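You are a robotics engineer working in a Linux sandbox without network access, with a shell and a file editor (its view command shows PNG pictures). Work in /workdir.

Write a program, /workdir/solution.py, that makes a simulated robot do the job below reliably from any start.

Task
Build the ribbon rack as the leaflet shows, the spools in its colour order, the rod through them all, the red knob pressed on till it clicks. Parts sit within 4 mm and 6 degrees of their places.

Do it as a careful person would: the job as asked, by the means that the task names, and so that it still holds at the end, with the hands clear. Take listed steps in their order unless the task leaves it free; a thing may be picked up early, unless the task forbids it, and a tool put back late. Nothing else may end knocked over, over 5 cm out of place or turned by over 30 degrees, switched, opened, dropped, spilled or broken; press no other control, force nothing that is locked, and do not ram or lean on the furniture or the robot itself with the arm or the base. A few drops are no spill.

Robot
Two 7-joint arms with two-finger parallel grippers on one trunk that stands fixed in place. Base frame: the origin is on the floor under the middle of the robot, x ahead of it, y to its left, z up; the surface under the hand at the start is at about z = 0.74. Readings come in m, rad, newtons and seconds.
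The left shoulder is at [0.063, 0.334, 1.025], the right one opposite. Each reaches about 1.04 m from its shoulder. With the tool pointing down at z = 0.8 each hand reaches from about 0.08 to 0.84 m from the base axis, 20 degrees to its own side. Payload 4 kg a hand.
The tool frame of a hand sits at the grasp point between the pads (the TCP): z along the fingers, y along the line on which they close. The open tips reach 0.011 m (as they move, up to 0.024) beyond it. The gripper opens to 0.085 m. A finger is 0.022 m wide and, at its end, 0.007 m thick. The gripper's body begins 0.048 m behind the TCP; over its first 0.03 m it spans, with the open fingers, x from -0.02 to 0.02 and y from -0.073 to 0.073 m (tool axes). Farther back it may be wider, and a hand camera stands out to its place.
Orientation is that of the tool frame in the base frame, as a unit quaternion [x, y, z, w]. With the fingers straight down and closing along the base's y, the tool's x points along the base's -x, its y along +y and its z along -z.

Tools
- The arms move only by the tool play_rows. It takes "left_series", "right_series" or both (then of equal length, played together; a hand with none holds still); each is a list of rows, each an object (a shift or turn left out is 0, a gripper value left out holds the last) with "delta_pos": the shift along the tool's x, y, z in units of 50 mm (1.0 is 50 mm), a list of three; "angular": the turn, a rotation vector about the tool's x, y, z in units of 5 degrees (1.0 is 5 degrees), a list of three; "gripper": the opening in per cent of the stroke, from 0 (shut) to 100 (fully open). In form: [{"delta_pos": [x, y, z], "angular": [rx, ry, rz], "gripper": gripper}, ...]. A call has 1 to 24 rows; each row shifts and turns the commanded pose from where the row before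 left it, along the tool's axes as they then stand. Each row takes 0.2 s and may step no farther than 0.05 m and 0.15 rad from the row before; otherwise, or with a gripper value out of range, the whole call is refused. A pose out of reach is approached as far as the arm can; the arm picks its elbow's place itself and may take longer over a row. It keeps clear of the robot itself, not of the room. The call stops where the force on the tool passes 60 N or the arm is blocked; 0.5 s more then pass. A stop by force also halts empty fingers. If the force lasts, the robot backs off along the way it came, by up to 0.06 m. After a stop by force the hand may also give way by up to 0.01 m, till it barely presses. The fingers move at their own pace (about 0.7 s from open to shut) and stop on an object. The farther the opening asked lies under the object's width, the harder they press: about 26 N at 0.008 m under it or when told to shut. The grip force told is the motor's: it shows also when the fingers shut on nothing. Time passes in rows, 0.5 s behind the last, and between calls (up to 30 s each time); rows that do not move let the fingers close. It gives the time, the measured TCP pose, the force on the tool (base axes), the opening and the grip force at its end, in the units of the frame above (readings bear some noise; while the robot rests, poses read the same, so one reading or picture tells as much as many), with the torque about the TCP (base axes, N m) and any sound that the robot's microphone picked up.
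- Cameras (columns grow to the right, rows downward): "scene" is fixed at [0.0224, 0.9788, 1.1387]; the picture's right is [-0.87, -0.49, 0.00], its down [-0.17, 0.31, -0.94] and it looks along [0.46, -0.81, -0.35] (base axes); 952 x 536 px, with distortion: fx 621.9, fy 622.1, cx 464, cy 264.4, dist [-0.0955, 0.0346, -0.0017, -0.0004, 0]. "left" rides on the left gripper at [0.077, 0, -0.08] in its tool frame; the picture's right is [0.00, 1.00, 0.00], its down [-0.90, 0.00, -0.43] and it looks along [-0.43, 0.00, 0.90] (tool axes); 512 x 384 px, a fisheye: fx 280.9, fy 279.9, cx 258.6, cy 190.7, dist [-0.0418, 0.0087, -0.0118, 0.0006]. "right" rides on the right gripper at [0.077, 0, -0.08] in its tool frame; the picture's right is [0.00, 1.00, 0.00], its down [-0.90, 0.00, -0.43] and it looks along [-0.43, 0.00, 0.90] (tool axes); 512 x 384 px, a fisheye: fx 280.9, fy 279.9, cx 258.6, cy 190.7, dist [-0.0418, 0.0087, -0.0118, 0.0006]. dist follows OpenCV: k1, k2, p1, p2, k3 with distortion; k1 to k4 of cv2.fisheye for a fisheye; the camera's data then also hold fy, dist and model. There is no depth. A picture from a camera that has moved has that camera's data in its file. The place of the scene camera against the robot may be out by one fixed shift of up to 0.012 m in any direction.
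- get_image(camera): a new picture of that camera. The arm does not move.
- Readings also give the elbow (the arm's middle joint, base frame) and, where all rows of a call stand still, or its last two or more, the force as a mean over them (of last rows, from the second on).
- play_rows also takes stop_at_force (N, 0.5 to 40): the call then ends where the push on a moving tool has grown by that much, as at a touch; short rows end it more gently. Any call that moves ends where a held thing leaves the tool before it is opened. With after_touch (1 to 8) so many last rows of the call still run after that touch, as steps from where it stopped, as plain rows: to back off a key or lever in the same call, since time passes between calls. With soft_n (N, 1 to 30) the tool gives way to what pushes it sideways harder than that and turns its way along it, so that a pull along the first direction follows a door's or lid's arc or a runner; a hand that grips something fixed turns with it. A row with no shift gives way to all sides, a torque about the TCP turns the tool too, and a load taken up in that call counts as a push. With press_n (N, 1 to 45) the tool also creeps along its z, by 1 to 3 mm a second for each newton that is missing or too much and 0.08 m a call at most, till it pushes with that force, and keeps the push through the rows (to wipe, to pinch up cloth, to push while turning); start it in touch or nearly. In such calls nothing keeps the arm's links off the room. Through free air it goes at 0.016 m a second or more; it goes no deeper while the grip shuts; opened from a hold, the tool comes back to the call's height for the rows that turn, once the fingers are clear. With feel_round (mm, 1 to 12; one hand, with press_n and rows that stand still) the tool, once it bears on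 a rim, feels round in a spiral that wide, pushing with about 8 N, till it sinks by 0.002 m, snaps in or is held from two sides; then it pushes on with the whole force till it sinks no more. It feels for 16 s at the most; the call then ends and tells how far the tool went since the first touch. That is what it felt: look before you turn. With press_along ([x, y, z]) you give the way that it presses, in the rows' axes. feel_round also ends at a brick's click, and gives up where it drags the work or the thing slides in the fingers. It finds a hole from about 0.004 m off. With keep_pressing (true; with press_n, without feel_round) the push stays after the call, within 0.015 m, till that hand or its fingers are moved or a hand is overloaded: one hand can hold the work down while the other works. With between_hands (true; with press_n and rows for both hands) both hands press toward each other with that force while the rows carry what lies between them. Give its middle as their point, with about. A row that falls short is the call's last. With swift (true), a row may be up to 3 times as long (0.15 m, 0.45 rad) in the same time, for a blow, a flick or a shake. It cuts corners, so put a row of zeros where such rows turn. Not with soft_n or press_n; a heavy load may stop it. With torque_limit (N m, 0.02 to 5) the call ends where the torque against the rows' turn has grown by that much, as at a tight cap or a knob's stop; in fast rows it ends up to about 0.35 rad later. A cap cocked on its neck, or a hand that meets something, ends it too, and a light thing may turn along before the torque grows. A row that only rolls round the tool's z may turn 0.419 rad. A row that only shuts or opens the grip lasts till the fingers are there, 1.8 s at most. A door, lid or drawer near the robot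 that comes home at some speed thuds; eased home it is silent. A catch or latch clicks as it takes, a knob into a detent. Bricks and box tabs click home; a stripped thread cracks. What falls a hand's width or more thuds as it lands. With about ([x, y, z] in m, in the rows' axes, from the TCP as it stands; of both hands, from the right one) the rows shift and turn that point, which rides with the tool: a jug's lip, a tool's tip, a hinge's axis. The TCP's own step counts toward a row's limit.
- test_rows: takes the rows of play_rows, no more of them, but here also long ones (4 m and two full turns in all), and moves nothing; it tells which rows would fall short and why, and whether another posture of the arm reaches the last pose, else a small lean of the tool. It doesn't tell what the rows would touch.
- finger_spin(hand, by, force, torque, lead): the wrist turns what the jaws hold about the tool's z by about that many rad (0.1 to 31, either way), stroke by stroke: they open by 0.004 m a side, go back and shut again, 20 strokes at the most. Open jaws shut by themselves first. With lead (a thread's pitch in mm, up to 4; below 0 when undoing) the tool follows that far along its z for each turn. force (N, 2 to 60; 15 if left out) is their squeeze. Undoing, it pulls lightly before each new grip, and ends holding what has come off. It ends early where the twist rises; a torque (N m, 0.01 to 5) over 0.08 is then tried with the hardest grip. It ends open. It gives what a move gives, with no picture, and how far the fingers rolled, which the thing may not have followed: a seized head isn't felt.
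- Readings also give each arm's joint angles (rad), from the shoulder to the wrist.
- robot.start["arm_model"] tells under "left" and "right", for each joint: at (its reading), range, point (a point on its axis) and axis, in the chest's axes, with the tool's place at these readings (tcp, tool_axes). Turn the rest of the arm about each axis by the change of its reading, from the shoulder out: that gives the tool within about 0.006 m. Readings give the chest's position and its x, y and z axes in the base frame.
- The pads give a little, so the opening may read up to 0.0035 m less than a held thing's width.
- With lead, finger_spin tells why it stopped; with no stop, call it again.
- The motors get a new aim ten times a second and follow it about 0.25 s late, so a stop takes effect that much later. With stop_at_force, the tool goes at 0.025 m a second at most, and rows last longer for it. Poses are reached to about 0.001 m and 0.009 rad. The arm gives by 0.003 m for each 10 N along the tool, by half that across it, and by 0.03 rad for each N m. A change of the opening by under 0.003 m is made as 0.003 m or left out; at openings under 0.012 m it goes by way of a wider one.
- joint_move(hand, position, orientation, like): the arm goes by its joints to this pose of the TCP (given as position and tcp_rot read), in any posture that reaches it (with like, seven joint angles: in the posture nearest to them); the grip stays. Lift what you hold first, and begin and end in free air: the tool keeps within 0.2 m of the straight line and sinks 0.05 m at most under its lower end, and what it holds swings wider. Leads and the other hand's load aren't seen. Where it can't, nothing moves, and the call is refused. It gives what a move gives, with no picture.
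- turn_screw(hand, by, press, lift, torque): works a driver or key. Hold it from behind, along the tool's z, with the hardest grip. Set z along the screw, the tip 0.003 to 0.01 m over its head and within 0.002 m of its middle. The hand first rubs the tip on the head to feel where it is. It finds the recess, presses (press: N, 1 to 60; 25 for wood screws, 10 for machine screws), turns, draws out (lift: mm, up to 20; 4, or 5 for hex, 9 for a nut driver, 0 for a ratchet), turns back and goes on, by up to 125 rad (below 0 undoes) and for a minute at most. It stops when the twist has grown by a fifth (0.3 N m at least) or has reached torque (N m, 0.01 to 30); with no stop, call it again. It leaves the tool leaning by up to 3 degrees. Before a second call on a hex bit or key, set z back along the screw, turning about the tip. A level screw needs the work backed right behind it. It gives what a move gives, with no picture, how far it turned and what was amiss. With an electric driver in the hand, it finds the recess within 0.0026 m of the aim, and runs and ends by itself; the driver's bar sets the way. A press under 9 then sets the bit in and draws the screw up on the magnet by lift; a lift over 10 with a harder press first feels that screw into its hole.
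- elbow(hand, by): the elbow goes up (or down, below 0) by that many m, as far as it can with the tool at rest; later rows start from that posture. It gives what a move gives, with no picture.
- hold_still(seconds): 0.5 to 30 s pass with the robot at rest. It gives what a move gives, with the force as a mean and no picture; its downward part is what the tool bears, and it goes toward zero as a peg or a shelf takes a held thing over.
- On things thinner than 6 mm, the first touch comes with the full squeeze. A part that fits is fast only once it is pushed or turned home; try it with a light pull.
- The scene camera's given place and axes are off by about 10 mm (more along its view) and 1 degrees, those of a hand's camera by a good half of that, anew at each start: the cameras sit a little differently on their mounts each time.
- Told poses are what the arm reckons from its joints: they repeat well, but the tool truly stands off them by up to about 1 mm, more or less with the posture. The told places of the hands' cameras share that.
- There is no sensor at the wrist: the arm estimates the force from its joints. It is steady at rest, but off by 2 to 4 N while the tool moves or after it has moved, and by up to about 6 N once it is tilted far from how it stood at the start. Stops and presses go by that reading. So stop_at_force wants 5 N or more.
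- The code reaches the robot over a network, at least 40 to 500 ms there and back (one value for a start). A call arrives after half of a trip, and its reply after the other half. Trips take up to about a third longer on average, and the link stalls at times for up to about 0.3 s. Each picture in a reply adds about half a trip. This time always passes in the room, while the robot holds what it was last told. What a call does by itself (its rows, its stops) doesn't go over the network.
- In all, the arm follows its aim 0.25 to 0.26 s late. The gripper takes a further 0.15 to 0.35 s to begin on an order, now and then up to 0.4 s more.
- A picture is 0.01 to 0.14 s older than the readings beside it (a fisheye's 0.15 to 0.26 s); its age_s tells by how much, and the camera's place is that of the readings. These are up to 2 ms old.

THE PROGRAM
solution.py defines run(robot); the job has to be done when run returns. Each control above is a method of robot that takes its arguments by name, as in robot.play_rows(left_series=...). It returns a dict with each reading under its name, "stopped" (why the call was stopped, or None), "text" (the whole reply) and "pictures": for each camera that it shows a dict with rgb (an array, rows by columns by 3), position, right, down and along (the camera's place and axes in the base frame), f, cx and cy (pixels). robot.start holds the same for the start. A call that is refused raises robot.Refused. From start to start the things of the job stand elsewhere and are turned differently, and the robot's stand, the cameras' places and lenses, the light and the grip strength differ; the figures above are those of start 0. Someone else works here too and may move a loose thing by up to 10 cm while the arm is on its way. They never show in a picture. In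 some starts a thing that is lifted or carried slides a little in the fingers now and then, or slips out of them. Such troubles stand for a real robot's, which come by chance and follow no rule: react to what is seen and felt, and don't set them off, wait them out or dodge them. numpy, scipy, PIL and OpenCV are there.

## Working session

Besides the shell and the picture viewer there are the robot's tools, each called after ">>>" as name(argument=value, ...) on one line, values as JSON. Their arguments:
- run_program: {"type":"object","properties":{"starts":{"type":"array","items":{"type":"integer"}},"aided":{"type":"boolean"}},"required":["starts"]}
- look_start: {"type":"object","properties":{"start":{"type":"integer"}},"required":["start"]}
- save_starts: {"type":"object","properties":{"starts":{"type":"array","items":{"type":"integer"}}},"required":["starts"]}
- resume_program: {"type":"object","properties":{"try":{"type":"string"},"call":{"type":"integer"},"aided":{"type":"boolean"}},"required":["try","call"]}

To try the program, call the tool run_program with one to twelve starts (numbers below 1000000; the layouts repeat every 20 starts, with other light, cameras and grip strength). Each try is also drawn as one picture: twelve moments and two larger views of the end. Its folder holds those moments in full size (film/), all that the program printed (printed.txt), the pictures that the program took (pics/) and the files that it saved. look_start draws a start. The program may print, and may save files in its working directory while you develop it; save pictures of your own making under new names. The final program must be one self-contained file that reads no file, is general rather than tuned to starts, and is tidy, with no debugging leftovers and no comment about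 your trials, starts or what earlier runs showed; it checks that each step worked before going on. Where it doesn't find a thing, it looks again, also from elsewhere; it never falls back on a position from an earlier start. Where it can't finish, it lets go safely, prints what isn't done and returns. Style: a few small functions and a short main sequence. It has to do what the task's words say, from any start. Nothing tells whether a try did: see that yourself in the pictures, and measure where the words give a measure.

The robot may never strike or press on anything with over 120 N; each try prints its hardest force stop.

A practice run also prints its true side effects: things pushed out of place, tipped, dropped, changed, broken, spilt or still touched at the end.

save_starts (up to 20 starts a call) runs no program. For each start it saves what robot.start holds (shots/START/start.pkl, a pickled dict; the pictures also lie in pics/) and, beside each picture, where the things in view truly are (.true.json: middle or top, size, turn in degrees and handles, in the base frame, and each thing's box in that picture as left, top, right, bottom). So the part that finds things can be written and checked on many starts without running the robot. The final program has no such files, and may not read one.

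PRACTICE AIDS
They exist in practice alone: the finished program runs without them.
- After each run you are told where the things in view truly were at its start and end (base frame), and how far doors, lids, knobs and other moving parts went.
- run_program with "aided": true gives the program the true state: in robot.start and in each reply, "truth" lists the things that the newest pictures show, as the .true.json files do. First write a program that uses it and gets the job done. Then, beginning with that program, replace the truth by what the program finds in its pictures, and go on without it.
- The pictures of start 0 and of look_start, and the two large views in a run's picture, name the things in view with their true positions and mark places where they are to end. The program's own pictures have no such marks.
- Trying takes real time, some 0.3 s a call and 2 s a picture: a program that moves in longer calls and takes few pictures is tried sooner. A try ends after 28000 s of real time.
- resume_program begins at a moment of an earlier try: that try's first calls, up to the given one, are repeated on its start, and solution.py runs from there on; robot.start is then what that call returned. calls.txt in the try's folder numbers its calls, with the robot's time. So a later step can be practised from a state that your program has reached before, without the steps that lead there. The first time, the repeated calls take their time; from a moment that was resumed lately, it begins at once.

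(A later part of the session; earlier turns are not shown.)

```bash
cd /workdir && cat src/a_geometry.py src/b_parts.py src/c_vision.py
```

```text
"""Builds the ribbon rack: ends, spools, guide bars, rod and knob, in the leaflet's order.

Lengths are in mm, angles in degrees, poses are 4x4 matrices in the robot's base frame.
In every part's own frame y runs along the rod (positive to the left) and z is up.
"""
import collections
import contextlib
import functools
import itertools
import re

import cv2
import numpy as np
from scipy.ndimage import gaussian_filter1d
from scipy.optimize import minimize
from scipy.spatial import ConvexHull
from scipy.spatial.transform import Rotation

TABLE = 740.0
BOARD, DECK, CLEAR = TABLE + 4.5, TABLE + 14, TABLE + 100
UP = np.array([0.0, 0.0, 1.0])


# ---------------------------------------------------------------- poses

def shift(x=0.0, y=0.0, z=0.0):
    pose = np.eye(4)
    pose[:3, 3] = x, y, z
    return pose


def turn(x=0.0, y=0.0, z=0.0):
    pose = np.eye(4)
    pose[:3, :3] = cv2.Rodrigues(np.radians([x, y, z]))[0]
    return pose


def nudge(six):
    return shift(*six[:3]) @ turn(*six[3:6])


def nudged(pose, six):
    """The pose shifted along the base's axes and turned about them, round its own origin."""
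    return shift(*(pose[:3, 3] + six[:3])) @ turn(*six[3:6]) @ shift(*-pose[:3, 3]) @ pose


def between(a, b):
    return np.linalg.solve(a, b)


def offset(a, b):
    """Shift and rotation vector of pose b in the axes of pose a."""
    pose = between(a, b)
    return np.r_[pose[:3, 3], Rotation.from_matrix(pose[:3, :3]).as_rotvec(degrees=True)]


def carry(pose, points):
    return np.asarray(points, float) @ pose[:3, :3].T + pose[:3, 3]


def unit(vectors):
    return vectors / (np.linalg.norm(vectors, axis=-1, keepdims=True) + 1e-12)


def wrap(angle, period=360.0):
    return (angle + period / 2) % period - period / 2


def heading(pose):
    """How far the pose's y axis is turned from the base's, seen from above."""
    return np.degrees(np.arctan2(-pose[0, 1], pose[1, 1]))


def level(pose, period=360.0):
    return shift(*pose[:3, 3]) @ turn(z=wrap(heading(pose), period))


def pointing_down(position, yaw, lean=0.0):
    """Tool pose with its camera on the right (yaw 90), far (180) or left (270) side."""
    return shift(*position) @ turn(z=yaw) @ turn(y=180 - lean)


def stance(tool):
    """A tool pose's tilt from straight down, as a rotation vector, and its yaw."""
    tilt = unit(np.cross(-UP, tool[:3, 2])) * np.degrees(np.arccos(np.clip(-tool[2, 2], -1, 1)))
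    return tilt, heading(turn(*-tilt) @ tool)


def slant(tool):
    return np.linalg.norm(stance(tool)[0])


# ---------------------------------------------------------------- shapes

def box(xs, ys, zs):
    return np.array(list(itertools.product(xs, ys, zs)), float)


def plate(outline, half):
    return np.array([(x, y, z) for x, z in outline for y in (-half, half)], float)


def lathe(*rings, sides=24):
    angles = np.linspace(0, 2 * np.pi, sides, endpoint=False)
    return np.array([(r * np.cos(a), y, r * np.sin(a)) for y, r in rings for a in angles])


class Shape:
    """Convex solids in one colour, and maybe some of card, with points strung along their edges."""

    def __init__(self, colour, solids, card=(), spacing=2.0, floor=-np.inf):
        self.colour, self.solids = colour, [*solids, *card]
        self.colours = [colour] * len(solids) + ["card"] * len(card)
        self.corners, self.middles = np.vstack(self.solids), np.array([s.mean(axis=0) for s in self.solids])
        self.radius = np.linalg.norm(self.corners, axis=1).max()
        self.planes, edges = [], []
        for solid in self.solids:
            hull = ConvexHull(solid)
            self.planes.append(np.unique(hull.equations.round(6), axis=0))
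            for face, k in itertools.product(range(len(hull.simplices)), range(3)):
                other = hull.neighbors[face, k]
                one, two = hull.equations[[face, other], :3]
                if other > face and one @ two < 0.9999:
                    a, b = solid[np.delete(hull.simplices[face], k)]
                    count = max(1, int(np.linalg.norm(b - a) / spacing))
                    edges += [(a + (b - a) * (i + 0.5) / count, unit(b - a), one, two) for i in range(count)]
        self.points, self.tangents, *self.sides = np.array([e for e in edges if e[0][2] > floor]).transpose(1, 0, 2)

    def depths(self, pose, eye, rays):
        """How far each ray runs before it meets each of the solids."""
        eye, rays = (eye - pose[:3, 3]) @ pose[:3, :3], rays @ pose[:3, :3]
        depths = np.full((len(self.solids), len(rays)), np.inf)
        near = np.flatnonzero(eye @ eye - (rays @ eye) ** 2 < self.radius ** 2)
        for depth, planes in zip(depths, self.planes) if len(near) else ():
            slope = rays[near] @ planes[:, :3].T + 1e-12
            reach = -(planes[:, :3] @ eye + planes[:, 3]) / slope
            enter = np.where(slope < 0, reach, 0).max(axis=1)
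            depth[near] = np.where(enter < np.where(slope > 0, reach, np.inf).min(axis=1), enter, np.inf)
        return depths

    def gap(self, pose, points):
        """About how far each point lies outside the shape."""
        points = (points - pose[:3, 3]) @ pose[:3, :3]
        return np.min([(points @ p[:, :3].T + p[:, 3]).max(axis=1) for p in self.planes], axis=0)


def clearance(shape, pose, other, other_pose):
    """About how near two shapes come to each other."""
    near = shape.gap(pose, other_pose[None, :3, 3])[0] - other.radius
    if near > 5:
        return near
    return min(shape.gap(pose, carry(other_pose, other.points[::3])).min(),
               other.gap(other_pose, carry(pose, shape.points)).min())


# ---------------------------------------------------------------- the kit and the gripper

def mirrored(solids, axes):
    return solids + [solid * axes for solid in solids]


BASE = Shape("wood", [box((-62, 62), (-112, 112), (-14, 0)), box((-25, 25), (-88, 88), (0, 15))], spacing=3, floor=-1)
END = Shape("wood", [plate([(-37, -26), (37, -26), (37, 4), (26, 30), (13, 38), (-13, 38), (-26, 30), (-37, 4)], 5),
                     box((-20, 20), (-5, 5), (-38, -20)), box((-58, 58), (-5, 5), (-26, -8))]
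            + mirrored([box((30, 46), (-5, 5), (-20, 4)), box((52, 58), (-5, 5), (-20, 4))], (-1, 1, 1)))
BAR = Shape("walnut", [box((-2.5, 2.5), (-106, 106), (-1, 11)), box((-2.5, 2.5), (-90, 90), (-11, -1))], spacing=1.5)
ROD = Shape("wood", [lathe((-121, 2.7), (-116.5, 5.5), (100, 5.5)), lathe((97, 13), (119, 13), (121, 11))])
KNOB = Shape("red", [lathe((-12, 9.5), (-8.5, 13), (12, 13))], spacing=1.5)
ORDER = ("pink", "orange", "yellow", "green", "blue", "purple")
SPOOLS = {colour: Shape(colour, [lathe((-11.25, 28.55), (11.25, 28.55), sides=48)],
                        mirrored([lathe((11.25, 29.15), (12, 29.15), sides=48)], (1, -1, 1)), 1.8) for colour in ORDER}
LEAFLET = Shape("card", [plate([(175, -14), (280, 250), (380, -14)], 220)], spacing=20)
SPARE = Shape("card", [lathe((-12, 29), (12, 29), sides=48)], spacing=1.8)


def fingertip(width):
    """How far the fingertips reach beyond the TCP at this opening."""
    return np.sqrt(57.15 ** 2 - (width / 2 - 5.2) ** 2) - 33.1


@functools.lru_cache(maxsize=None)
def gripper(width):
    tip, y = fingertip(width), width / 2
    pad = box((-10.6, 10.6), (y, y + 7), (tip - 37, tip))
    back = np.vstack([box((-7, 11.5), (y + 2, y + 8), (tip - 37, tip - 1)), box((7,), (y + 12,), (tip - 2,)),
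                      box((-8, 9), (y + 17,), (tip - 38,))])
    link = np.vstack([box((-20.5, 20.5), (y + 1, y + 14), (tip - 38,)), box((-14, 14), (y + 32,), (tip - 45,)),
                      box((-21, 21), (6, 70), (-80,))])
    return Shape("black", mirrored([pad, back, link], (1, -1, 1)), spacing=6)


@functools.lru_cache(maxsize=None)
def whole_hand(width):
    wrist = carry(turn(x=90), lathe((-200, 42), (-78, 42), sides=12))
    palm, camera = box((-20, 20), (-38, 38), (-80, -48)), box((30, 98), (-22, 22), (-115, -70))
    return Shape("black", gripper(width).solids + [wrist, palm, camera], spacing=6)


Grasp = collections.namedtuple("Grasp", "pose width")


def pinch(point, yaw, width, depth, lean=0.0):
    """A grasp from above whose fingertips reach this far past the point."""
    return Grasp(pointing_down(point, yaw, lean) @ shift(z=depth - fingertip(width)), width)


def across(points, width, depth, facing=0, rolls=(0,)):
    """Grasps from either face, with one finger on the top edge and one on the bottom edge."""
    return [Grasp(shift(*point) @ turn(z=facing) @ turn(x=side + roll) @ pinch((0, 0, 0), yaw, width, depth, lean).pose, width)
            for point, side, roll, yaw, lean in itertools.product(points, (90, -90), rolls, (0, 180), (0, -20, 20))]


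# twins: turns that leave a part as it is; rests: how it can lie; holder: what it is stored in;
# holds: grasps in which it can be fitted; lifts: grasps for when it has fallen over.
Kind = collections.namedtuple("Kind", "round twins rests holder holds lifts")
UPRIGHT, ABOUT_FACE = np.eye(4), turn(z=180)
ROLLS = [turn(y=angle) for angle in range(0, 360, 15)]
KINDS = {
    "end": Kind(False, [UPRIGHT, ABOUT_FACE], [UPRIGHT, turn(x=-90)], box((-26, 26), (-11, 11), (-39.5, -26)),
                [pinch((0, 0, 38), 180, 10, 33)],
                across([(49, 0, -11)], 30, 8, 0, (0, -15, 15)) + [pinch((x, 0, 4), 180, 10, 20) for x in (-56, 56)]),
    "spool": Kind(True, ROLLS + [ABOUT_FACE], [UPRIGHT, turn(x=90)], box((-24, 24), (-13, 13), (-30.5, -22)),
                  [pinch((0, 0, 0), 270, 58, 17, lean) for lean in (0, -10, -20, -30)],
                  across([(0, 0, 0)], 58, 7) + [pinch((0, 0, 29), 180, 24, 22)]),
    "bar": Kind(False, [UPRIGHT, ABOUT_FACE], [UPRIGHT, turn(y=-90)], box((-7, 7), (-95, 95), (-12.5, -3)),
                [pinch((0, 16, 11), 270, 5, 14)], across([(0, y, 0) for y in (-70, -45, 72)], 22, 6, 90, (0, -15, 15))),
    "rod": Kind(True, [UPRIGHT], [UPRIGHT], box((-8, 8), (-80, 80), (-19.5, -15)),
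                [pinch((0, 113, 0), 270, 26, 10, 20)], [pinch((0, 25, 0), yaw, 11, 7) for yaw in (90, 270)]),
    "knob": Kind(True, ROLLS, [UPRIGHT, turn(x=90), turn(x=-90)], box((-14, 14), (-8, 8), (-20.5, -10)),
                 [pinch((0, -3, 0), 270, 26, 4.5, lean) for lean in (-5, -20)], across([(0, 0, 0)], 26, 3)),
}


# ---------------------------------------------------------------- seeing

# Hue, its half range, and the range of saturation, once the table is balanced to grey.
COLOURS = {"wood": (33, 7, 0.28, 0.72), "walnut": (18, 10, 0.2, 0.62), "red": (3, 9, 0.52, 1),
           "pink": (349, 17, 0.22, 0.7), "orange": (22, 7, 0.62, 1), "yellow": (47, 8, 0.5, 1),
           "green": (135, 30, 0.25, 1), "blue": (220, 18, 0.27, 1), "purple": (287, 31, 0.2, 1),
           "card": (36, 20, 0.08, 0.32)}


def sample(image, pixels):
    pixels = pixels.astype(np.float32)
    return cv2.remap(image, pixels[..., 0], pixels[..., 1], cv2.INTER_LINEAR)


class View:
    """One picture of a hand's fisheye camera, with the place that it was taken from."""

    def __init__(self, picture, correction, tool, width):
        axes = np.c_[picture["right"], picture["down"], picture["along"]]
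        self.told = shift(*1000 * np.asarray(picture["position"]))
        self.told[:3, :3] = Rotation.from_matrix(axes).as_matrix()
        self.camera, self.tool = self.told @ correction, tool
        self.gripper = [(gripper(round(width)), tool)]
        self.focal = np.array([picture["f"], picture["fy"]])
        self.centre = np.array([picture["cx"], picture["cy"]])
        self.lens = np.r_[np.asarray(picture["dist"])[3::-1], 1.0]
        rgb = np.asarray(picture["rgb"], np.float32) + 1
        flat = cv2.blur(rgb, (5, 5))[::4, ::4].reshape(-1, 3)
        grey = flat[(flat.min(axis=1) > np.maximum(50, 0.8 * flat.max(axis=1))) & (flat.max(axis=1) < 250)]
        cast = np.median(grey / grey.mean(axis=1, keepdims=True), axis=0) if len(grey) > 100 else 1.0
        self.rgb = rgb / np.float32(cast)
        self.hsv = cv2.cvtColor(cv2.GaussianBlur(self.rgb, (0, 0), 0.7), cv2.COLOR_RGB2HSV)
        self.table = np.float32((self.hsv[..., 1] < 0.15) & (self.hsv[..., 2] > 0.45 * np.percentile(self.hsv[..., 2], 80)))
        self.masks = {}

    def mask(self, colour):
        if colour not in self.masks:
            hue, saturation, value = self.hsv.transpose(2, 0, 1)
            middle, half, low, high = COLOURS[colour]
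            found = (abs(wrap(hue - middle)) < half) & (saturation > low) & (saturation <= high)
            found &= value * saturation > 8
            self.masks[colour] = found.astype(np.float32)
        return self.masks[colour]

    def pixels(self, points, camera=None):
        camera = self.camera if camera is None else camera
        local = (points - camera[:3, 3]) @ camera[:3, :3]
        angle = np.arctan2(np.linalg.norm(local[..., :2], axis=-1), local[..., 2])
        bent = angle * np.polyval(self.lens, np.minimum(angle, 1.15) ** 2)
        return unit(local[..., :2]) * bent[..., None] * self.focal + self.centre

    def shows(self, pixels):
        size = np.array(self.rgb.shape[1::-1])
        inside = np.all((pixels > 4) & (pixels < size - 5), axis=-1)
        return inside & (np.linalg.norm((pixels - self.centre) / self.focal, axis=-1) < 0.93)


def outline(view, camera, shape, pose, others):
    """The shape's edge points at which its colour is seen to end, their pixels and outward normals."""
    eye = camera[:3, 3]
    sight = unit((eye - pose[:3, 3]) @ pose[:3, :3] - shape.points)
    one, two = ((side * sight).sum(axis=1) for side in shape.sides)
    rounded = (shape.sides[0] * shape.sides[1]).sum(axis=1) > 0.9
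    keep = np.where(rounded, one * two < 0, np.maximum(one, two) > 0.15)
    keep &= view.shows(view.pixels(carry(pose, shape.points), camera))
    points, tangents = carry(pose, shape.points[keep]), shape.tangents[keep] @ pose[:3, :3].T
    distance = np.linalg.norm(points - eye, axis=1)
    step = unit(np.cross(points - eye, tangents)) * distance[:, None] / view.focal[0]
    rays = np.vstack([unit(points + k * step - eye) for k in (-2.5, -0.2, 0.2, 2.5)])
    things = [(shape, pose)] + others
    depths = np.vstack([np.full((1, len(rays)), 1e6)] + [s.depths(p, eye, rays) for s, p in things])
    first = depths.argmin(axis=0).reshape(4, -1)
    colours = np.array([""] + [colour for s, _ in things for colour in s.colours])[first]
    hidden = (first > len(shape.solids)) & (depths.min(axis=0).reshape(4, -1) < distance)
    rank = ((first > 0) & (first <= len(shape.solids))) * (1 + (colours == shape.colour))
    seen = (colours[0] == colours[1]) & (colours[1] != colours[2]) & (colours[2] == colours[3])
    seen &= (rank[1] != rank[2]) & ~hidden.any(axis=0)
    pixels = view.pixels(points, camera)
    normals = unit(view.pixels(points + 0.1 * tangents, camera) - pixels)[:, ::-1] * (1, -1)
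    outward = view.pixels(points + np.sign(rank[1] - rank[2])[:, None] * step, camera) - pixels
    normals *= np.sign((normals * outward).sum(axis=1))[:, None]
    return shape.points[keep][seen], pixels[seen], normals[seen], np.where(rank[1] > rank[2], *colours[1:3])[seen]


def find_edges(view, pixels, normals, colours, reach):
    """How many pixels along each normal its colour ends, and whether it does."""
    if not len(pixels):
        return np.zeros(0), np.zeros(0, bool)
    steps, rows = np.arange(-reach - 4, reach + 4.1, 0.5), np.arange(len(pixels))
    lines = pixels[:, None] + steps[:, None] * normals[:, None]
    inside = sum(sample(view.mask(colour), lines) * (colours == colour)[:, None] for colour in set(colours))
    light = 255 * (sample(view.rgb, lines) / 255) ** 2.2
    mirrored_in_pad = (colours == "card")[:, None] & (light[..., 1] < 0.5 * (light[..., 1] * inside).max(axis=1, keepdims=True))
    inside[mirrored_in_pad] = 0
    ending = -gaussian_filter1d(inside, 2.5, order=1, mode="nearest")
    rough = (ending * np.exp(-0.3 * (steps / reach) ** 2)).argmax(axis=1)
    beyond = steps - steps[rough, None]
    contrast = unit((light * (-np.sign(beyond) * (abs(beyond) < 2.6))[..., None]).sum(axis=1))
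    contrast[colours == "wood"] = 1, 0, -1
    slope = -gaussian_filter1d((light * contrast[:, None]).sum(axis=2), 1.5, order=1, mode="nearest")
    peak = np.where(abs(beyond) <= 1.5, slope, -np.inf).argmax(axis=1).clip(1, len(steps) - 2)
    before, top, after = (slope[rows, peak + k] for k in (-1, 0, 1))
    where = steps[peak] + (0.25 * (after - before) / np.maximum(2 * top - before - after, 1e-6)).clip(-0.5, 0.5)
    return where, (ending[rows, rough] > 0.09) & (top > 0.1) & (abs(where) <= reach)


def fit(model, spread, reaches):
    """Finds the parameters, near zero by their spread, that lay the model's outlines on the pictures' edges.

    model(parameters) lists (view, camera pose, shape, its pose, other shapes with their poses).
    Returns the parameters, and for each entry how many outline points matched and were expected.
    """
    spread = np.asarray(spread, float)
    x = np.zeros(len(spread))
    for reach in reaches:
        matches, expected = [], []
        for view, camera, shape, pose, others in model(x * spread):
            points, pixels, normals, colours = outline(view, camera, shape, pose, others)
            where, good = find_edges(view, pixels, normals, colours, reach)
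            matches.append((points[good], (pixels + where[:, None] * normals)[good], normals[good]))
            expected.append(len(points))

        def misses(x):
            return [((view.pixels(carry(pose, points), camera) - edges) * normals).sum(axis=1)
                    for (view, camera, _, pose, _), (points, edges, normals) in zip(model(x * spread), matches)]

        miss = np.concatenate(misses(x))
        slopes = np.array([(np.concatenate(misses(x + d)) - miss) / 1e-3 for d in 1e-3 * np.eye(len(x))])
        step = np.zeros(len(x))
        for scale in np.linspace(reach, max(0.4, reach / 5), 6):
            weights = 1 / (1 + ((miss + step @ slopes) / scale) ** 2) ** 2
            step = -np.linalg.solve((slopes * weights) @ slopes.T + np.eye(len(x)), (slopes * weights) @ miss + x)
        x = x + step
    return x * spread, np.array([(abs(miss) < 1.2).sum() for miss in misses(x)]), np.array(expected)


def refine(views, shape, pose, others, spread, reaches):
    """The shape's pose fitted to the pictures, the share of its outline found there, and how much of it is in sight."""
    x, matched, expected = fit(lambda x: [(v, v.camera, shape, nudged(pose, x), others + v.gripper) for v in views],
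                               spread, reaches)
    return nudged(pose, x), matched.sum() / max(expected.sum(), 20), expected.sum()


def spread_of(patch):
    """The middle of a patch and the direction of its length."""
    x, y, width, height = cv2.boundingRect(patch.view(np.uint8))
    m = cv2.moments(np.uint8(patch[y:y + height + 1, x:x + width + 1]), True)
    angle = np.degrees(np.arctan2(2 * m["mu11"], m["mu20"] - m["mu02"])) / 2
    return np.array([m["m10"], m["m01"]]) / max(m["m00"], 1) + (x, y), angle


class Plan:
    """A picture laid out over the table at one pixel to the mm, marked where it shows a shape's colours
    and no known thing accounts for them."""
    SIZE = 600
    BARE, COLOUR, CARD, HIDDEN = range(4)
    WORTH = np.array([[0, 0, 0, 0], [-1, 1, -1, 0], [-0.5, -0.5, 0.5, 0]])

    def __init__(self, view, spot, shape, others):
        self.shape, self.eye, self.origin = shape, view.camera[:3, 3], np.r_[spot[:2] - self.SIZE / 2, DECK]
        ys, xs = np.indices((self.SIZE, self.SIZE), np.float32)[:, ::4, ::4]
        points = self.origin + np.dstack([xs + 1.5, ys + 1.5, 0 * xs])
        (fingers, tool), pixels = view.gripper[0], view.pixels(points)
        free = np.isinf(fingers.depths(tool, self.eye, unit(points.reshape(-1, 3) - self.eye))).all(axis=0)
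        seen = view.shows(pixels) & free.reshape(xs.shape)
        front_edge = np.cumsum((seen * (sample(view.table, pixels) - 0.4)).sum(axis=0)).argmin()
        seen[:, :front_edge + 3] = False
        unseen = np.kron(~seen, np.ones((4, 4), np.uint8))
        shadows = [(other.colours, self.shadow(pose, other)) for other, pose in others]
        self.marks = np.uint8(sum((shadow for _, shadow in shadows), unseen) > 0) * self.HIDDEN
        for mark, colour in enumerate(dict.fromkeys(shape.colours), self.COLOUR):
            known = cv2.dilate(sum((shadow for colours, shadow in shadows if colour in colours), unseen), np.ones((7, 7))) > 0
            self.marks[known & (self.marks == self.BARE)] = self.HIDDEN
            self.marks[~known & (sample(view.mask(colour), cv2.resize(pixels, known.shape)) > 0.5)] = mark

    def shadow(self, pose, shape=None):
        shape, image = shape or self.shape, np.zeros((self.SIZE, self.SIZE), np.uint8)
        for i in np.argsort(-np.linalg.norm(carry(pose, shape.middles) - self.eye, axis=1)):
            rays = carry(pose, shape.solids[i]) - self.eye
            flat = self.eye - self.origin + rays * (DECK - self.eye[2]) / np.minimum(rays[:, 2:], -5)
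            mark = self.COLOUR if shape.colours[i] == shape.colour else self.CARD
            cv2.fillConvexPoly(image, cv2.convexHull(np.int32(8 * flat[:, :2])), mark, shift=3)
        return image

    def tally(self, pose):
        """How many pixels of each mark lie where the shape, at this pose, would have each of its own."""
        shadow = self.shadow(pose)
        x, y, width, height = cv2.boundingRect(shadow)
        window = np.s_[y:y + height, x:x + width]
        return np.bincount((4 * shadow[window] + self.marks[window]).ravel(), minlength=12).reshape(3, 4)

    def guesses(self, rests):
        """Poses in which the shape would lie over the largest patches of its colour."""
        mask = cv2.morphologyEx(np.uint8(self.marks == self.COLOUR), cv2.MORPH_OPEN, np.ones((3, 3)))
        _, labels, stats, _ = cv2.connectedComponentsWithStats(cv2.morphologyEx(mask, cv2.MORPH_CLOSE, np.ones((7, 7))))
        patches = [spread_of(labels == i) for i in np.argsort(-stats[:, 4])[1:5] if stats[i, 4] > 50]
        for (middle, length), rest, yaw in itertools.product(patches, rests, range(0, 360, 90 if self.shape.radius > 100 else 18)):
            place = self.origin[:2] + middle
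            for _ in range(3):
                pose = shift(*place, BOARD - carry(rest, self.shape.corners)[:, 2].min()) @ turn(z=length + yaw) @ rest
                place = place + 0.9 * (middle - spread_of(self.shadow(pose) == self.COLOUR)[0]).clip(-60, 60)
            yield from (shift(*(self.eye - pose[:3, 3]) * share) @ pose for share in (0, 0.08, 0.16))


def search(views, spot, shape, rests, others, guesses=()):
    """The pose in which the shape best fits the pictures, and the share of its outline that was found there."""
    plans = [Plan(view, spot, shape, others) for view in views]
    arms = np.array([np.linalg.norm(np.delete(shape.corners, axis, 1), axis=1).max() for axis in range(3)])
    options = {"initial_simplex": np.vstack([np.zeros(6), np.diag(np.r_[5, 5, 5, np.degrees(6 / arms)])]), "maxfev": 200}

    def loss(x, pose):
        return -(Plan.WORTH * sum(plan.tally(pose @ nudge(x)) for plan in plans)).sum()

    guesses = sorted([*guesses, *(pose for plan in plans for pose in plan.guesses(rests))], key=lambda g: loss(np.zeros(6), g))
    found = [(None, 0)]
    while guesses and len(found) < 6 and found[-1][1] < 0.88:
        first = guesses[0]
        guesses = [g for g in guesses if np.linalg.norm((g - first)[:3, 3]) > 25 or abs(g[:3, 1] @ first[:3, 1]) < 0.9
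                   or shape.radius > 100 and g[:3, 0] @ first[:3, 0] < 0.7]
        pose = first @ nudge(minimize(loss, np.zeros(6), (first,), "Nelder-Mead", options=options).x)
        pose, share, _ = refine(views, shape, pose, others, (3, 3, 3, 8, 8, 8), (5, 3, 2, 2))
        tally = sum(plan.tally(pose) for plan in plans)[Plan.COLOUR]
        log('   cand', shape.colour, share, tally, pose)
        found.append((pose, share * (tally[Plan.COLOUR] > 50 + 0.1 * tally[:Plan.HIDDEN].sum())))
    return max(found, key=lambda f: f[1])
```

```bash
cd /workdir && cat src/d_hand.py src/e_task.py
```

```text
# ---------------------------------------------------------------- moving

class Trouble(Exception):
    """A step did not turn out as it should."""


class Hand:
    """One arm with its gripper and camera."""

    def __init__(self, robot, side, readings):
        self.robot, self.side, self.readings = robot, side, readings
        self.sign = 1 if side == "left" else -1
        self.shoulder = np.array([62.0, 334.0 * self.sign, 1025.0])
        self.correction = np.eye(4)
        self.aim = self.pose
        self.load, self.heard_click = None, False

    @property
    def pose(self):
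        pose = shift(*1000 * np.asarray(self.readings[self.side + "_position"]))
        pose[:3, :3] = Rotation.from_quat(self.readings[self.side + "_tcp_rot"]).as_matrix()
        return pose

    @property
    def position(self):
        return self.pose[:3, 3]

    @property
    def width(self):
        return 1000 * self.readings[self.side + "_grip_width"]

    @property
    def force(self):
        return np.asarray(self.readings[self.side + "_contact_force"])

    def span(self, tool):
        """How far from the shoulder the wrist would be with the tool at this pose."""
        return np.linalg.norm(carry(tool, (0, 0, -310)) - self.shoulder)

    def bearing(self, tool):
        return np.degrees(np.arctan2(*(tool[:3, 3] - self.shoulder)[1::-1]))

    def twist(self, tool):
        """About how far the wrist would be turned from the middle of its range."""
        return wrap(stance(tool)[1] - self.bearing(tool) - 180)

    def reaches(self, tool):
        return 250 < self.span(tool) < 720 and abs(self.twist(tool)) < 158

    def eased(self, tool):
        """The pose, leant as far as it takes for the arm to reach it with ease."""
        across = unit(np.cross(tool[:3, 3] - self.shoulder, UP))
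        for _ in range(20):
            excess = self.span(tool) - np.clip(self.span(tool), 290, 700)
            tool = nudged(tool, np.r_[0, 0, 0, 2 * across * np.sign(excess)])
        return tool

    def look(self):
        picture = self.robot.get_image(camera=self.side)["pictures"][self.side]
        return View(picture, self.correction, self.pose, self.width)

    def look_from(self, tool):
        self.travel(self.eased(tool))
        return self.look()

    def play(self, poses, opening=None, **options):
        """Goes through the poses, one to a row. Returns whether a touch that was asked for stopped it."""
        for first in range(0, len(poses), 24):
            rows = []
            for pose in poses[first:first + 24]:
                step, self.aim = offset(self.aim, pose).round(5), pose
                rows.append({"delta_pos": (step[:3] / 50).tolist(), "angular": (step[3:] / 5).tolist()})
            if opening is not None:
                rows[0]["gripper"] = float(np.clip(opening / 0.85, 0, 100))
            try:
                self.readings.update(self.robot.play_rows(**{self.side + "_series": rows}, **options))
            except self.robot.Refused as refusal:
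                self.aim = self.pose
                raise Trouble(str(refusal)) from refusal
            self.heard_click = bool(re.search("heard:.*(snap|click)", self.readings["text"]))
            stop = self.readings["stopped"] or ""
            if stop or "press_n" in options:
                self.aim = self.pose if "measured one" in stop else shift(*self.position - self.aim[:3, 3]) @ self.aim
            if self.load and (self.width < self.load.grasp.width - 3.5 or "left the tool" in stop):
                self.load.lose(self.pose @ self.load.grip)
                self.grip(self.load.grasp.width + 4)
                raise Trouble("it slipped out of the fingers")
            if stop and not options:
                raise Trouble(stop)
            if stop:
                return True
        return False

    def grip(self, opening):
        self.load = None
        self.play([self.aim], opening)

    def slide(self, by, pace=30.0, **options):
        """Shifts the tool without turning it, which keeps its orientation exactly."""
        count = max(1, int(np.ceil(np.linalg.norm(by) / pace)))
        return self.play([shift(*np.asarray(by) * (i + 1) / count) @ self.aim for i in range(count)], **options)

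    def feel(self, by, force=7.0):
        """Shifts the tool slowly till it touches something."""
        return self.slide(by, 2.5 if np.linalg.norm(by) < 40 else 5.0, stop_at_force=force)

    def settle(self, position, within=0.3):
        for slack in np.linspace(1, 2, 6):
            miss = position - self.position
            if np.linalg.norm(miss) < slack * within:
                return
            self.slide(miss * (1 if np.linalg.norm(miss) > 1 else 0.7), 15)
            if np.linalg.norm(position - self.position) > 4:
                raise Trouble(f"the {self.side} hand is held up")

    def move(self, target, opening=None, extra_turn=0.0):
        """Goes straight to a pose. The wrist turns the way that keeps it clear of its stops."""
        for extra in (extra_turn, 0.0, 0.0):
            astray = np.linalg.norm(offset(self.aim, self.pose)[3:]) > 1.5
            self.aim = self.pose if astray else shift(*self.position - self.aim[:3, 3]) @ self.aim
            start, end = (np.r_[t[:3, 3], stance(t)[0], self.bearing(t) + 180 + self.twist(t)] for t in (self.aim, target))
            start[6] -= extra
            way, tilt, spin = map(np.linalg.norm, np.split(end - start, [3, 6]))
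            steps = np.linspace(start, end, int(max(way / (25 if self.load else 40), (tilt + spin) / 8)) + 2)[1:]
            self.play([shift(*s[:3]) @ turn(*s[3:6]) @ pointing_down((0, 0, 0), s[6]) for s in steps], opening)
            miss = offset(target, self.pose)
            if np.linalg.norm(miss[:3]) < 3 and np.linalg.norm(miss[3:]) < 2:
                return
        raise Trouble(f"the {self.side} hand did not get where it should")

    def cruising(self, tool):
        """The pose, raised till the hand and its load clear everything on the table."""
        under = carry(tool @ self.load.grip, self.load.shape.corners) if self.load else carry(tool, [(0, 0, 24)])
        return shift(z=max(0, CLEAR - min(under[:, 2].min(), carry(tool, whole_hand(85).corners)[:, 2].min()))) @ tool

    def rise(self):
        height = self.cruising(self.pose)[2, 3] - self.position[2]
        if height > 3:
            self.slide(height * UP, 20)

    def travel(self, target):
        """Goes over everything on the table to this pose, or to a point above it. Empty fingers open."""
        if np.linalg.norm(offset(self.cruising(target), self.pose)) > 3 or not self.load and self.width < 80:
            self.rise()
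            self.move(self.cruising(target), None if self.load else 85)

    def align(self, target, within):
        """Goes to a pose, and comes at it anew till it is turned right to within these angles about x, y and z."""
        self.move(target)
        for slack in np.linspace(1, 2, 12):
            miss = offset(target, self.pose)
            if np.all(abs(target[:3, :3] @ miss[3:]) < slack * np.asarray(within)):
                return
            self.aim = target @ nudge(0.3 * miss)
            self.play([target @ turn(z=1.5), target])

    def close_on(self, target, width):
        """Feels its way in along the fingers and closes them. Returns how far short of the target it stayed."""
        along, opening = target[:3, 2], self.width
        self.settle(target[:3, 3] - 42 * along, 0.5)
        if self.feel(target[:3, 3] - self.position):
            self.slide((fingertip(opening) - fingertip(width) - 1.5) * along)
        short = (target[:3, 3] - self.position) @ along
        if short < 10:
            self.grip(0)
        log('gripped', self.side, self.width, offset(target, self.pose))
        if not -2 < self.width - width < 2.5:
            self.grip(opening)
            self.slide(-60 * along, 15)
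            raise Trouble("the fingers did not close on it")
        return short

    def let_go(self):
        self.grip(self.width + 8)
        self.slide(-60 * self.aim[:3, 2], 15)

    def unwind(self, position):
        """Turns the wrist to the middle of its range, going by its joint's own reading."""
        twist = -self.sign * np.degrees(self.readings[self.side + "_joint angles"][6])
        self.move(pointing_down(position, 180), 85, 360 * round((self.twist(self.aim) - twist) / 360))


# ---------------------------------------------------------------- knowing where things are

FLAT = (5, 5, 0.03, 0.03, 0.03, 4)


class Part:
    def __init__(self, name, shape, hand, place):
        self.name, self.shape, self.hand, self.place = name, shape, hand, place
        self.kind = KINDS[name.split()[-1]]
        self.pose = self.last = self.grasp = self.grip = None
        self.holder, self.misses, self.done = [], [], False

    def lose(self, last):
        self.pose, self.last, self.done = None, last, False


class Bench:
    """The two hands, the base and the parts."""

    def __init__(self, robot):
        readings = dict(robot.start)
        self.hands = self.right, self.left = right, left = Hand(robot, "right", readings), Hand(robot, "left", readings)
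        self.base = self.first_base = shift(490, 80, DECK)
        self.ends = [Part(f"{side} end", END, left, shift(0, y, 26)) for side, y in (("right", -96), ("left", 96))]
        spools = [Part(f"{colour} spool", SPOOLS[colour], right, shift(0, 72.5 - 29 * i, 29.5)) for i, colour in enumerate(ORDER)]
        self.bars = [Part(f"{side} bar", BAR, left, shift(x, 0, 19)) for side, x in (("far", 49), ("near", -49))]
        self.rod, self.knob = Part("rod", ROD, left, shift(0, 4, 29.5)), Part("knob", KNOB, right, shift(0, -115, 29.5))
        self.parts = self.ends + spools + self.bars + [self.rod, self.knob]
        self.kit = self.parts + [Part("spare spool", SPARE, right, None)]

    def to_do(self):
        return [part for part in self.parts if not part.done]

    def other(self, hand):
        return self.right if hand is self.left else self.left

    def nearer(self, spot):
        return self.left if spot[1] > self.base[1, 3] else self.right

    def bearer(self, part):
        return next((hand for hand in self.hands if hand.load is part), None)

    def where(self, part):
        if self.bearer(part):
            return self.bearer(part).pose @ part.grip
        return self.base @ part.place if part.done else part.pose

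    def astray(self, part):
        """How far the part is from its place, in the rack's axes."""
        return offset(self.base @ part.place, self.where(part))

    def things(self, *but):
        things = [(p.shape, self.where(p)) for p in self.kit if p not in but and p.pose is not None]
        things += [(gripper(round(hand.width)), hand.pose) for hand in self.hands if hand.load]
        return things + ([] if BASE in but else [(BASE, self.base)])

    def unthread(self, hand):
        """Draws a rod or knob that the hand holds on the rack's axis clear along it."""
        if hand.load in (self.rod, self.knob):
            x, y, z = self.astray(hand.load)[:3]
            way = (240 if hand.load is self.rod else 30) - hand.sign * y
            if np.hypot(x, z) < 10 and way > 0:
                hand.slide(way * hand.sign * self.base[:3, 1], 8)

    def park(self, hand, *work):
        """Takes a hand out of the way of the rack, of the other hand and of the place where that is to work."""
        self.unthread(hand)
        y = max(hand.sign * spot[1] for spot in (self.base[:3, 3], self.other(hand).position, *work))
        hand.travel(hand.eased(pointing_down((490, hand.sign * (round(y, -1) + 300), TABLE + 250), 180)))


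def spot_base(bench, view):
    """Where the base roughly is, by one picture."""
    pose, _ = search([view], bench.base[:3, 3], BASE, [UPRIGHT], bench.things(BASE, *(p for p in bench.parts if p.done)))
    if pose is None:
        raise Trouble("the base is nowhere to be seen")
    sight = pose[:3, 3] - view.camera[:3, 3]
    return level(shift(*sight * (DECK - pose[2, 3]) / sight[2]) @ pose, 180)


def calibrate(bench, hand):
    """Finds the base, and from several pictures of it how the hand's camera really sits."""
    views = [hand.look()]
    bench.base = base = spot_base(bench, views[0])
    bench.park(bench.other(hand))
    for yaw, x, y, z in ((180, 0, -70 * hand.sign, 170), (110, -20, -30, 150), (180, -60, 50 * hand.sign, 75), (270, 40, 0, 130), (270, -60, 40, 150)):
        hand.move(hand.eased(pointing_down(base[:3, 3] + (x, y, z), yaw)))
        views.append(hand.look())

    def model(x):
        return [(v, shift(*x[12 + 3 * i:15 + 3 * i]) @ v.told @ nudge(x), BASE, nudged(base, x[6:]), v.gripper)
                for i, v in enumerate(views)]

    x, matched, expected = fit(model, [6, 6, 6, 0.7, 0.7, 0.7, 9, 9, 0.05, 0.05, 0.05, 3] + [0.3] * 3 * len(views),
                               (25, 20, 12, 6, 3, 2, 2))
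    log('calib', hand.side, x[:6], matched, expected - matched, nudged(base, x[6:]))
    bench.park(hand)
    if np.any(matched < 0.7 * expected):
        raise Trouble("the pictures of the base do not agree")
    hand.correction, bench.base = nudge(x), level(nudged(base, x[6:]))


def sight_base(bench, view):
    """Finds the base anew. Returns how far it has moved."""
    before = bench.base
    pose, share, _ = refine([view], BASE, before, bench.things(BASE), FLAT, (12, 6, 3, 2, 2))
    log('base', share, _, offset(before, pose)[[0, 1, 5]], pose)
    if share < 0.8:
        bench.base = spot_base(bench, view)
        for reaches in ((25, 20, 12, 6), (12, 6, 3, 2, 2)):
            bench.base, again, _ = refine([view], BASE, bench.base, bench.things(BASE), FLAT, reaches)
        log('TROUBLE? base again', again, _, bench.base)
        pose, share = (bench.base, again) if again > share + 0.05 else (pose, share)
    bench.base = level(pose)
    if share < 0.6:
        raise Trouble("the base cannot be made out")
    return np.linalg.norm((pose - before)[:3, 3])


def still_there(bench, part, views):
    """False if the pictures show that the part is not where it should be."""
    there, around = bench.where(part), bench.things(part) + part.holder
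    _, share, in_sight = refine(views, part.shape, there, around, (1, 1, 0.3, 1, 1, 1), (3, 2))
    beside, better, _ = refine(views, part.shape, there, around, (5,) * 6, (12, 8, 4, 2))
    way = np.linalg.norm(carry(beside, part.shape.middles) - carry(there, part.shape.middles), axis=1).max()
    log('   check', part.name, len(views), share, in_sight, better, way, offset(there, beside))
    return in_sight < 40 or share > 0.25 and (better < share + 0.08 or way < 6)


def identify(bench, part, views, spot):
    pose, share = search(views, spot, part.shape, part.kind.rests, bench.things(), [part.last])
    log('identify', part.name, share, pose, None if pose is None else pose[:3, 1])
    if share < 0.5:
        return
    if part.kind.round:
        pose = pose @ turn(y=np.degrees(np.arctan2(pose[2, 0], pose[2, 2])))
    sunk = BOARD - part.kind.holder[:, 2].min() - pose[2, 3]
    if abs(pose[2, 1]) < 0.15 and abs(sunk) < 15:
        holder, stored = Shape("grey", [part.kind.holder]), shift(z=sunk) @ level(pose)
        for _ in range(2):
            stored, as_stored, _ = refine(views, part.shape, stored, bench.things() + [(holder, stored)], FLAT, (5, 2))
        log('   stored?', as_stored, stored)
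        if as_stored > share - 0.15:
            pose, part.holder = level(stored), [(holder, stored)]
    part.pose = pose
    if part in bench.parts[:-1]:
        misses = np.array([offset(bench.base @ part.place, pose @ twin) for twin in part.kind.twins])
        part.done = np.all(np.linalg.norm(misses.reshape(-1, 2, 3), axis=2) < (3.5, 5), axis=1).any()


def near(pose, spot):
    return np.linalg.norm(pose[:2, 3] - spot[:2]) < 180


def survey(bench, spot, sought):
    """Looks at a spot on the table from three sides, and takes note of what is and is not there."""
    hand = bench.nearer(spot)
    bench.park(bench.other(hand), spot - (0, 60 * hand.sign, 0))
    views = [hand.look_from(pointing_down((spot[0] + x, spot[1] + hand.sign * y, TABLE + z), 180) @ turn(x=-hand.sign * lean))
             for x, y, z, lean in ((-35, -120, 190, 0), (60, 20, 190, 0), (-35, 170, 160, 15))]
    loose = [part for part in bench.kit if not part.done and not bench.bearer(part)]
    for part in loose:
        if part.pose is not None and near(part.pose, spot) and not still_there(bench, part, views):
            log('TROUBLE? moved', part.name, 'TRUTH')
            part.lose(part.pose)
    for part in loose:
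        if part.pose is None and (part is sought or near(part.last, spot)):
            identify(bench, part, views, spot)


def find(bench, part):
    """Looks for the part where it was last, then farther and farther off."""
    last = part.last[:3, 3]
    spots = [bench.base[:3, 3] + (x, y, 0) for x in (-110, 50) for y in (-420, -210, 0, 210, 420)]
    for spot in sorted([last] + spots, key=lambda spot: np.linalg.norm(spot - last)):
        survey(bench, spot, part)
        if part.pose is not None and not near(part.pose, spot):
            part.lose(part.pose)
            survey(bench, part.last[:3, 3], part)
        if part.pose is not None:
            return
    raise Trouble("it is nowhere to be seen")


def find_bore(bench, knob):
    """Looks closely at one face of the knob to tell which way its bore points."""
    hand = bench.nearer(knob.pose[:3, 3])
    bench.park(bench.other(hand), knob.pose[:3, 3])
    lookouts = [pointing_down(knob.pose[:3, 3], heading(knob.pose) + yaw, 20) @ shift(z=-110) for yaw in (90, 270)]
    view = hand.look_from(min(lookouts, key=lambda tool: abs(hand.twist(tool))))
    pose = refine([view], KNOB, knob.pose, bench.things(knob), FLAT, (6, 3, 2))[0]
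    face = 12 * np.sign(between(pose, view.camera)[1, 3])
    middle, rim = (sample(view.hsv, view.pixels(carry(pose, lathe((face, r))))[None])[..., 2].mean() for r in (2.5, 9))
    log('bore', face, middle / rim, pose, pose[:3, 1])
    if (middle < 0.75 * rim) != (face > 0):
        knob.pose = knob.pose @ ABOUT_FACE


def overlook(bench, hand):
    return hand.look_from(bench.base @ pointing_down((-50, 95 * hand.sign, 150), 180))


def inspect(bench, hand):
    """Checks where the rack stands, and that what has been fitted sits in its place."""
    bench.park(bench.other(hand))
    for _ in range(2):
        views = [overlook(bench, hand)]
        if sight_base(bench, views[0]) < 5:
            break
    loose = [part for part in (bench.bars if bench.rod.done else bench.parts) if part.done]
    for x in (-70, 70):
        loose = [part for part in loose if not still_there(bench, part, views)]
        if not loose:
            return
        log('TROUBLE? doubt', [part.name for part in loose])
        views.append(hand.look_from(bench.base @ pointing_down((x, 0, 150), 270)))
    for part in loose:
        if not still_there(bench, part, views):
            log('TROUBLE? unseated', part.name, 'TRUTH')
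            part.lose(bench.where(part))
```

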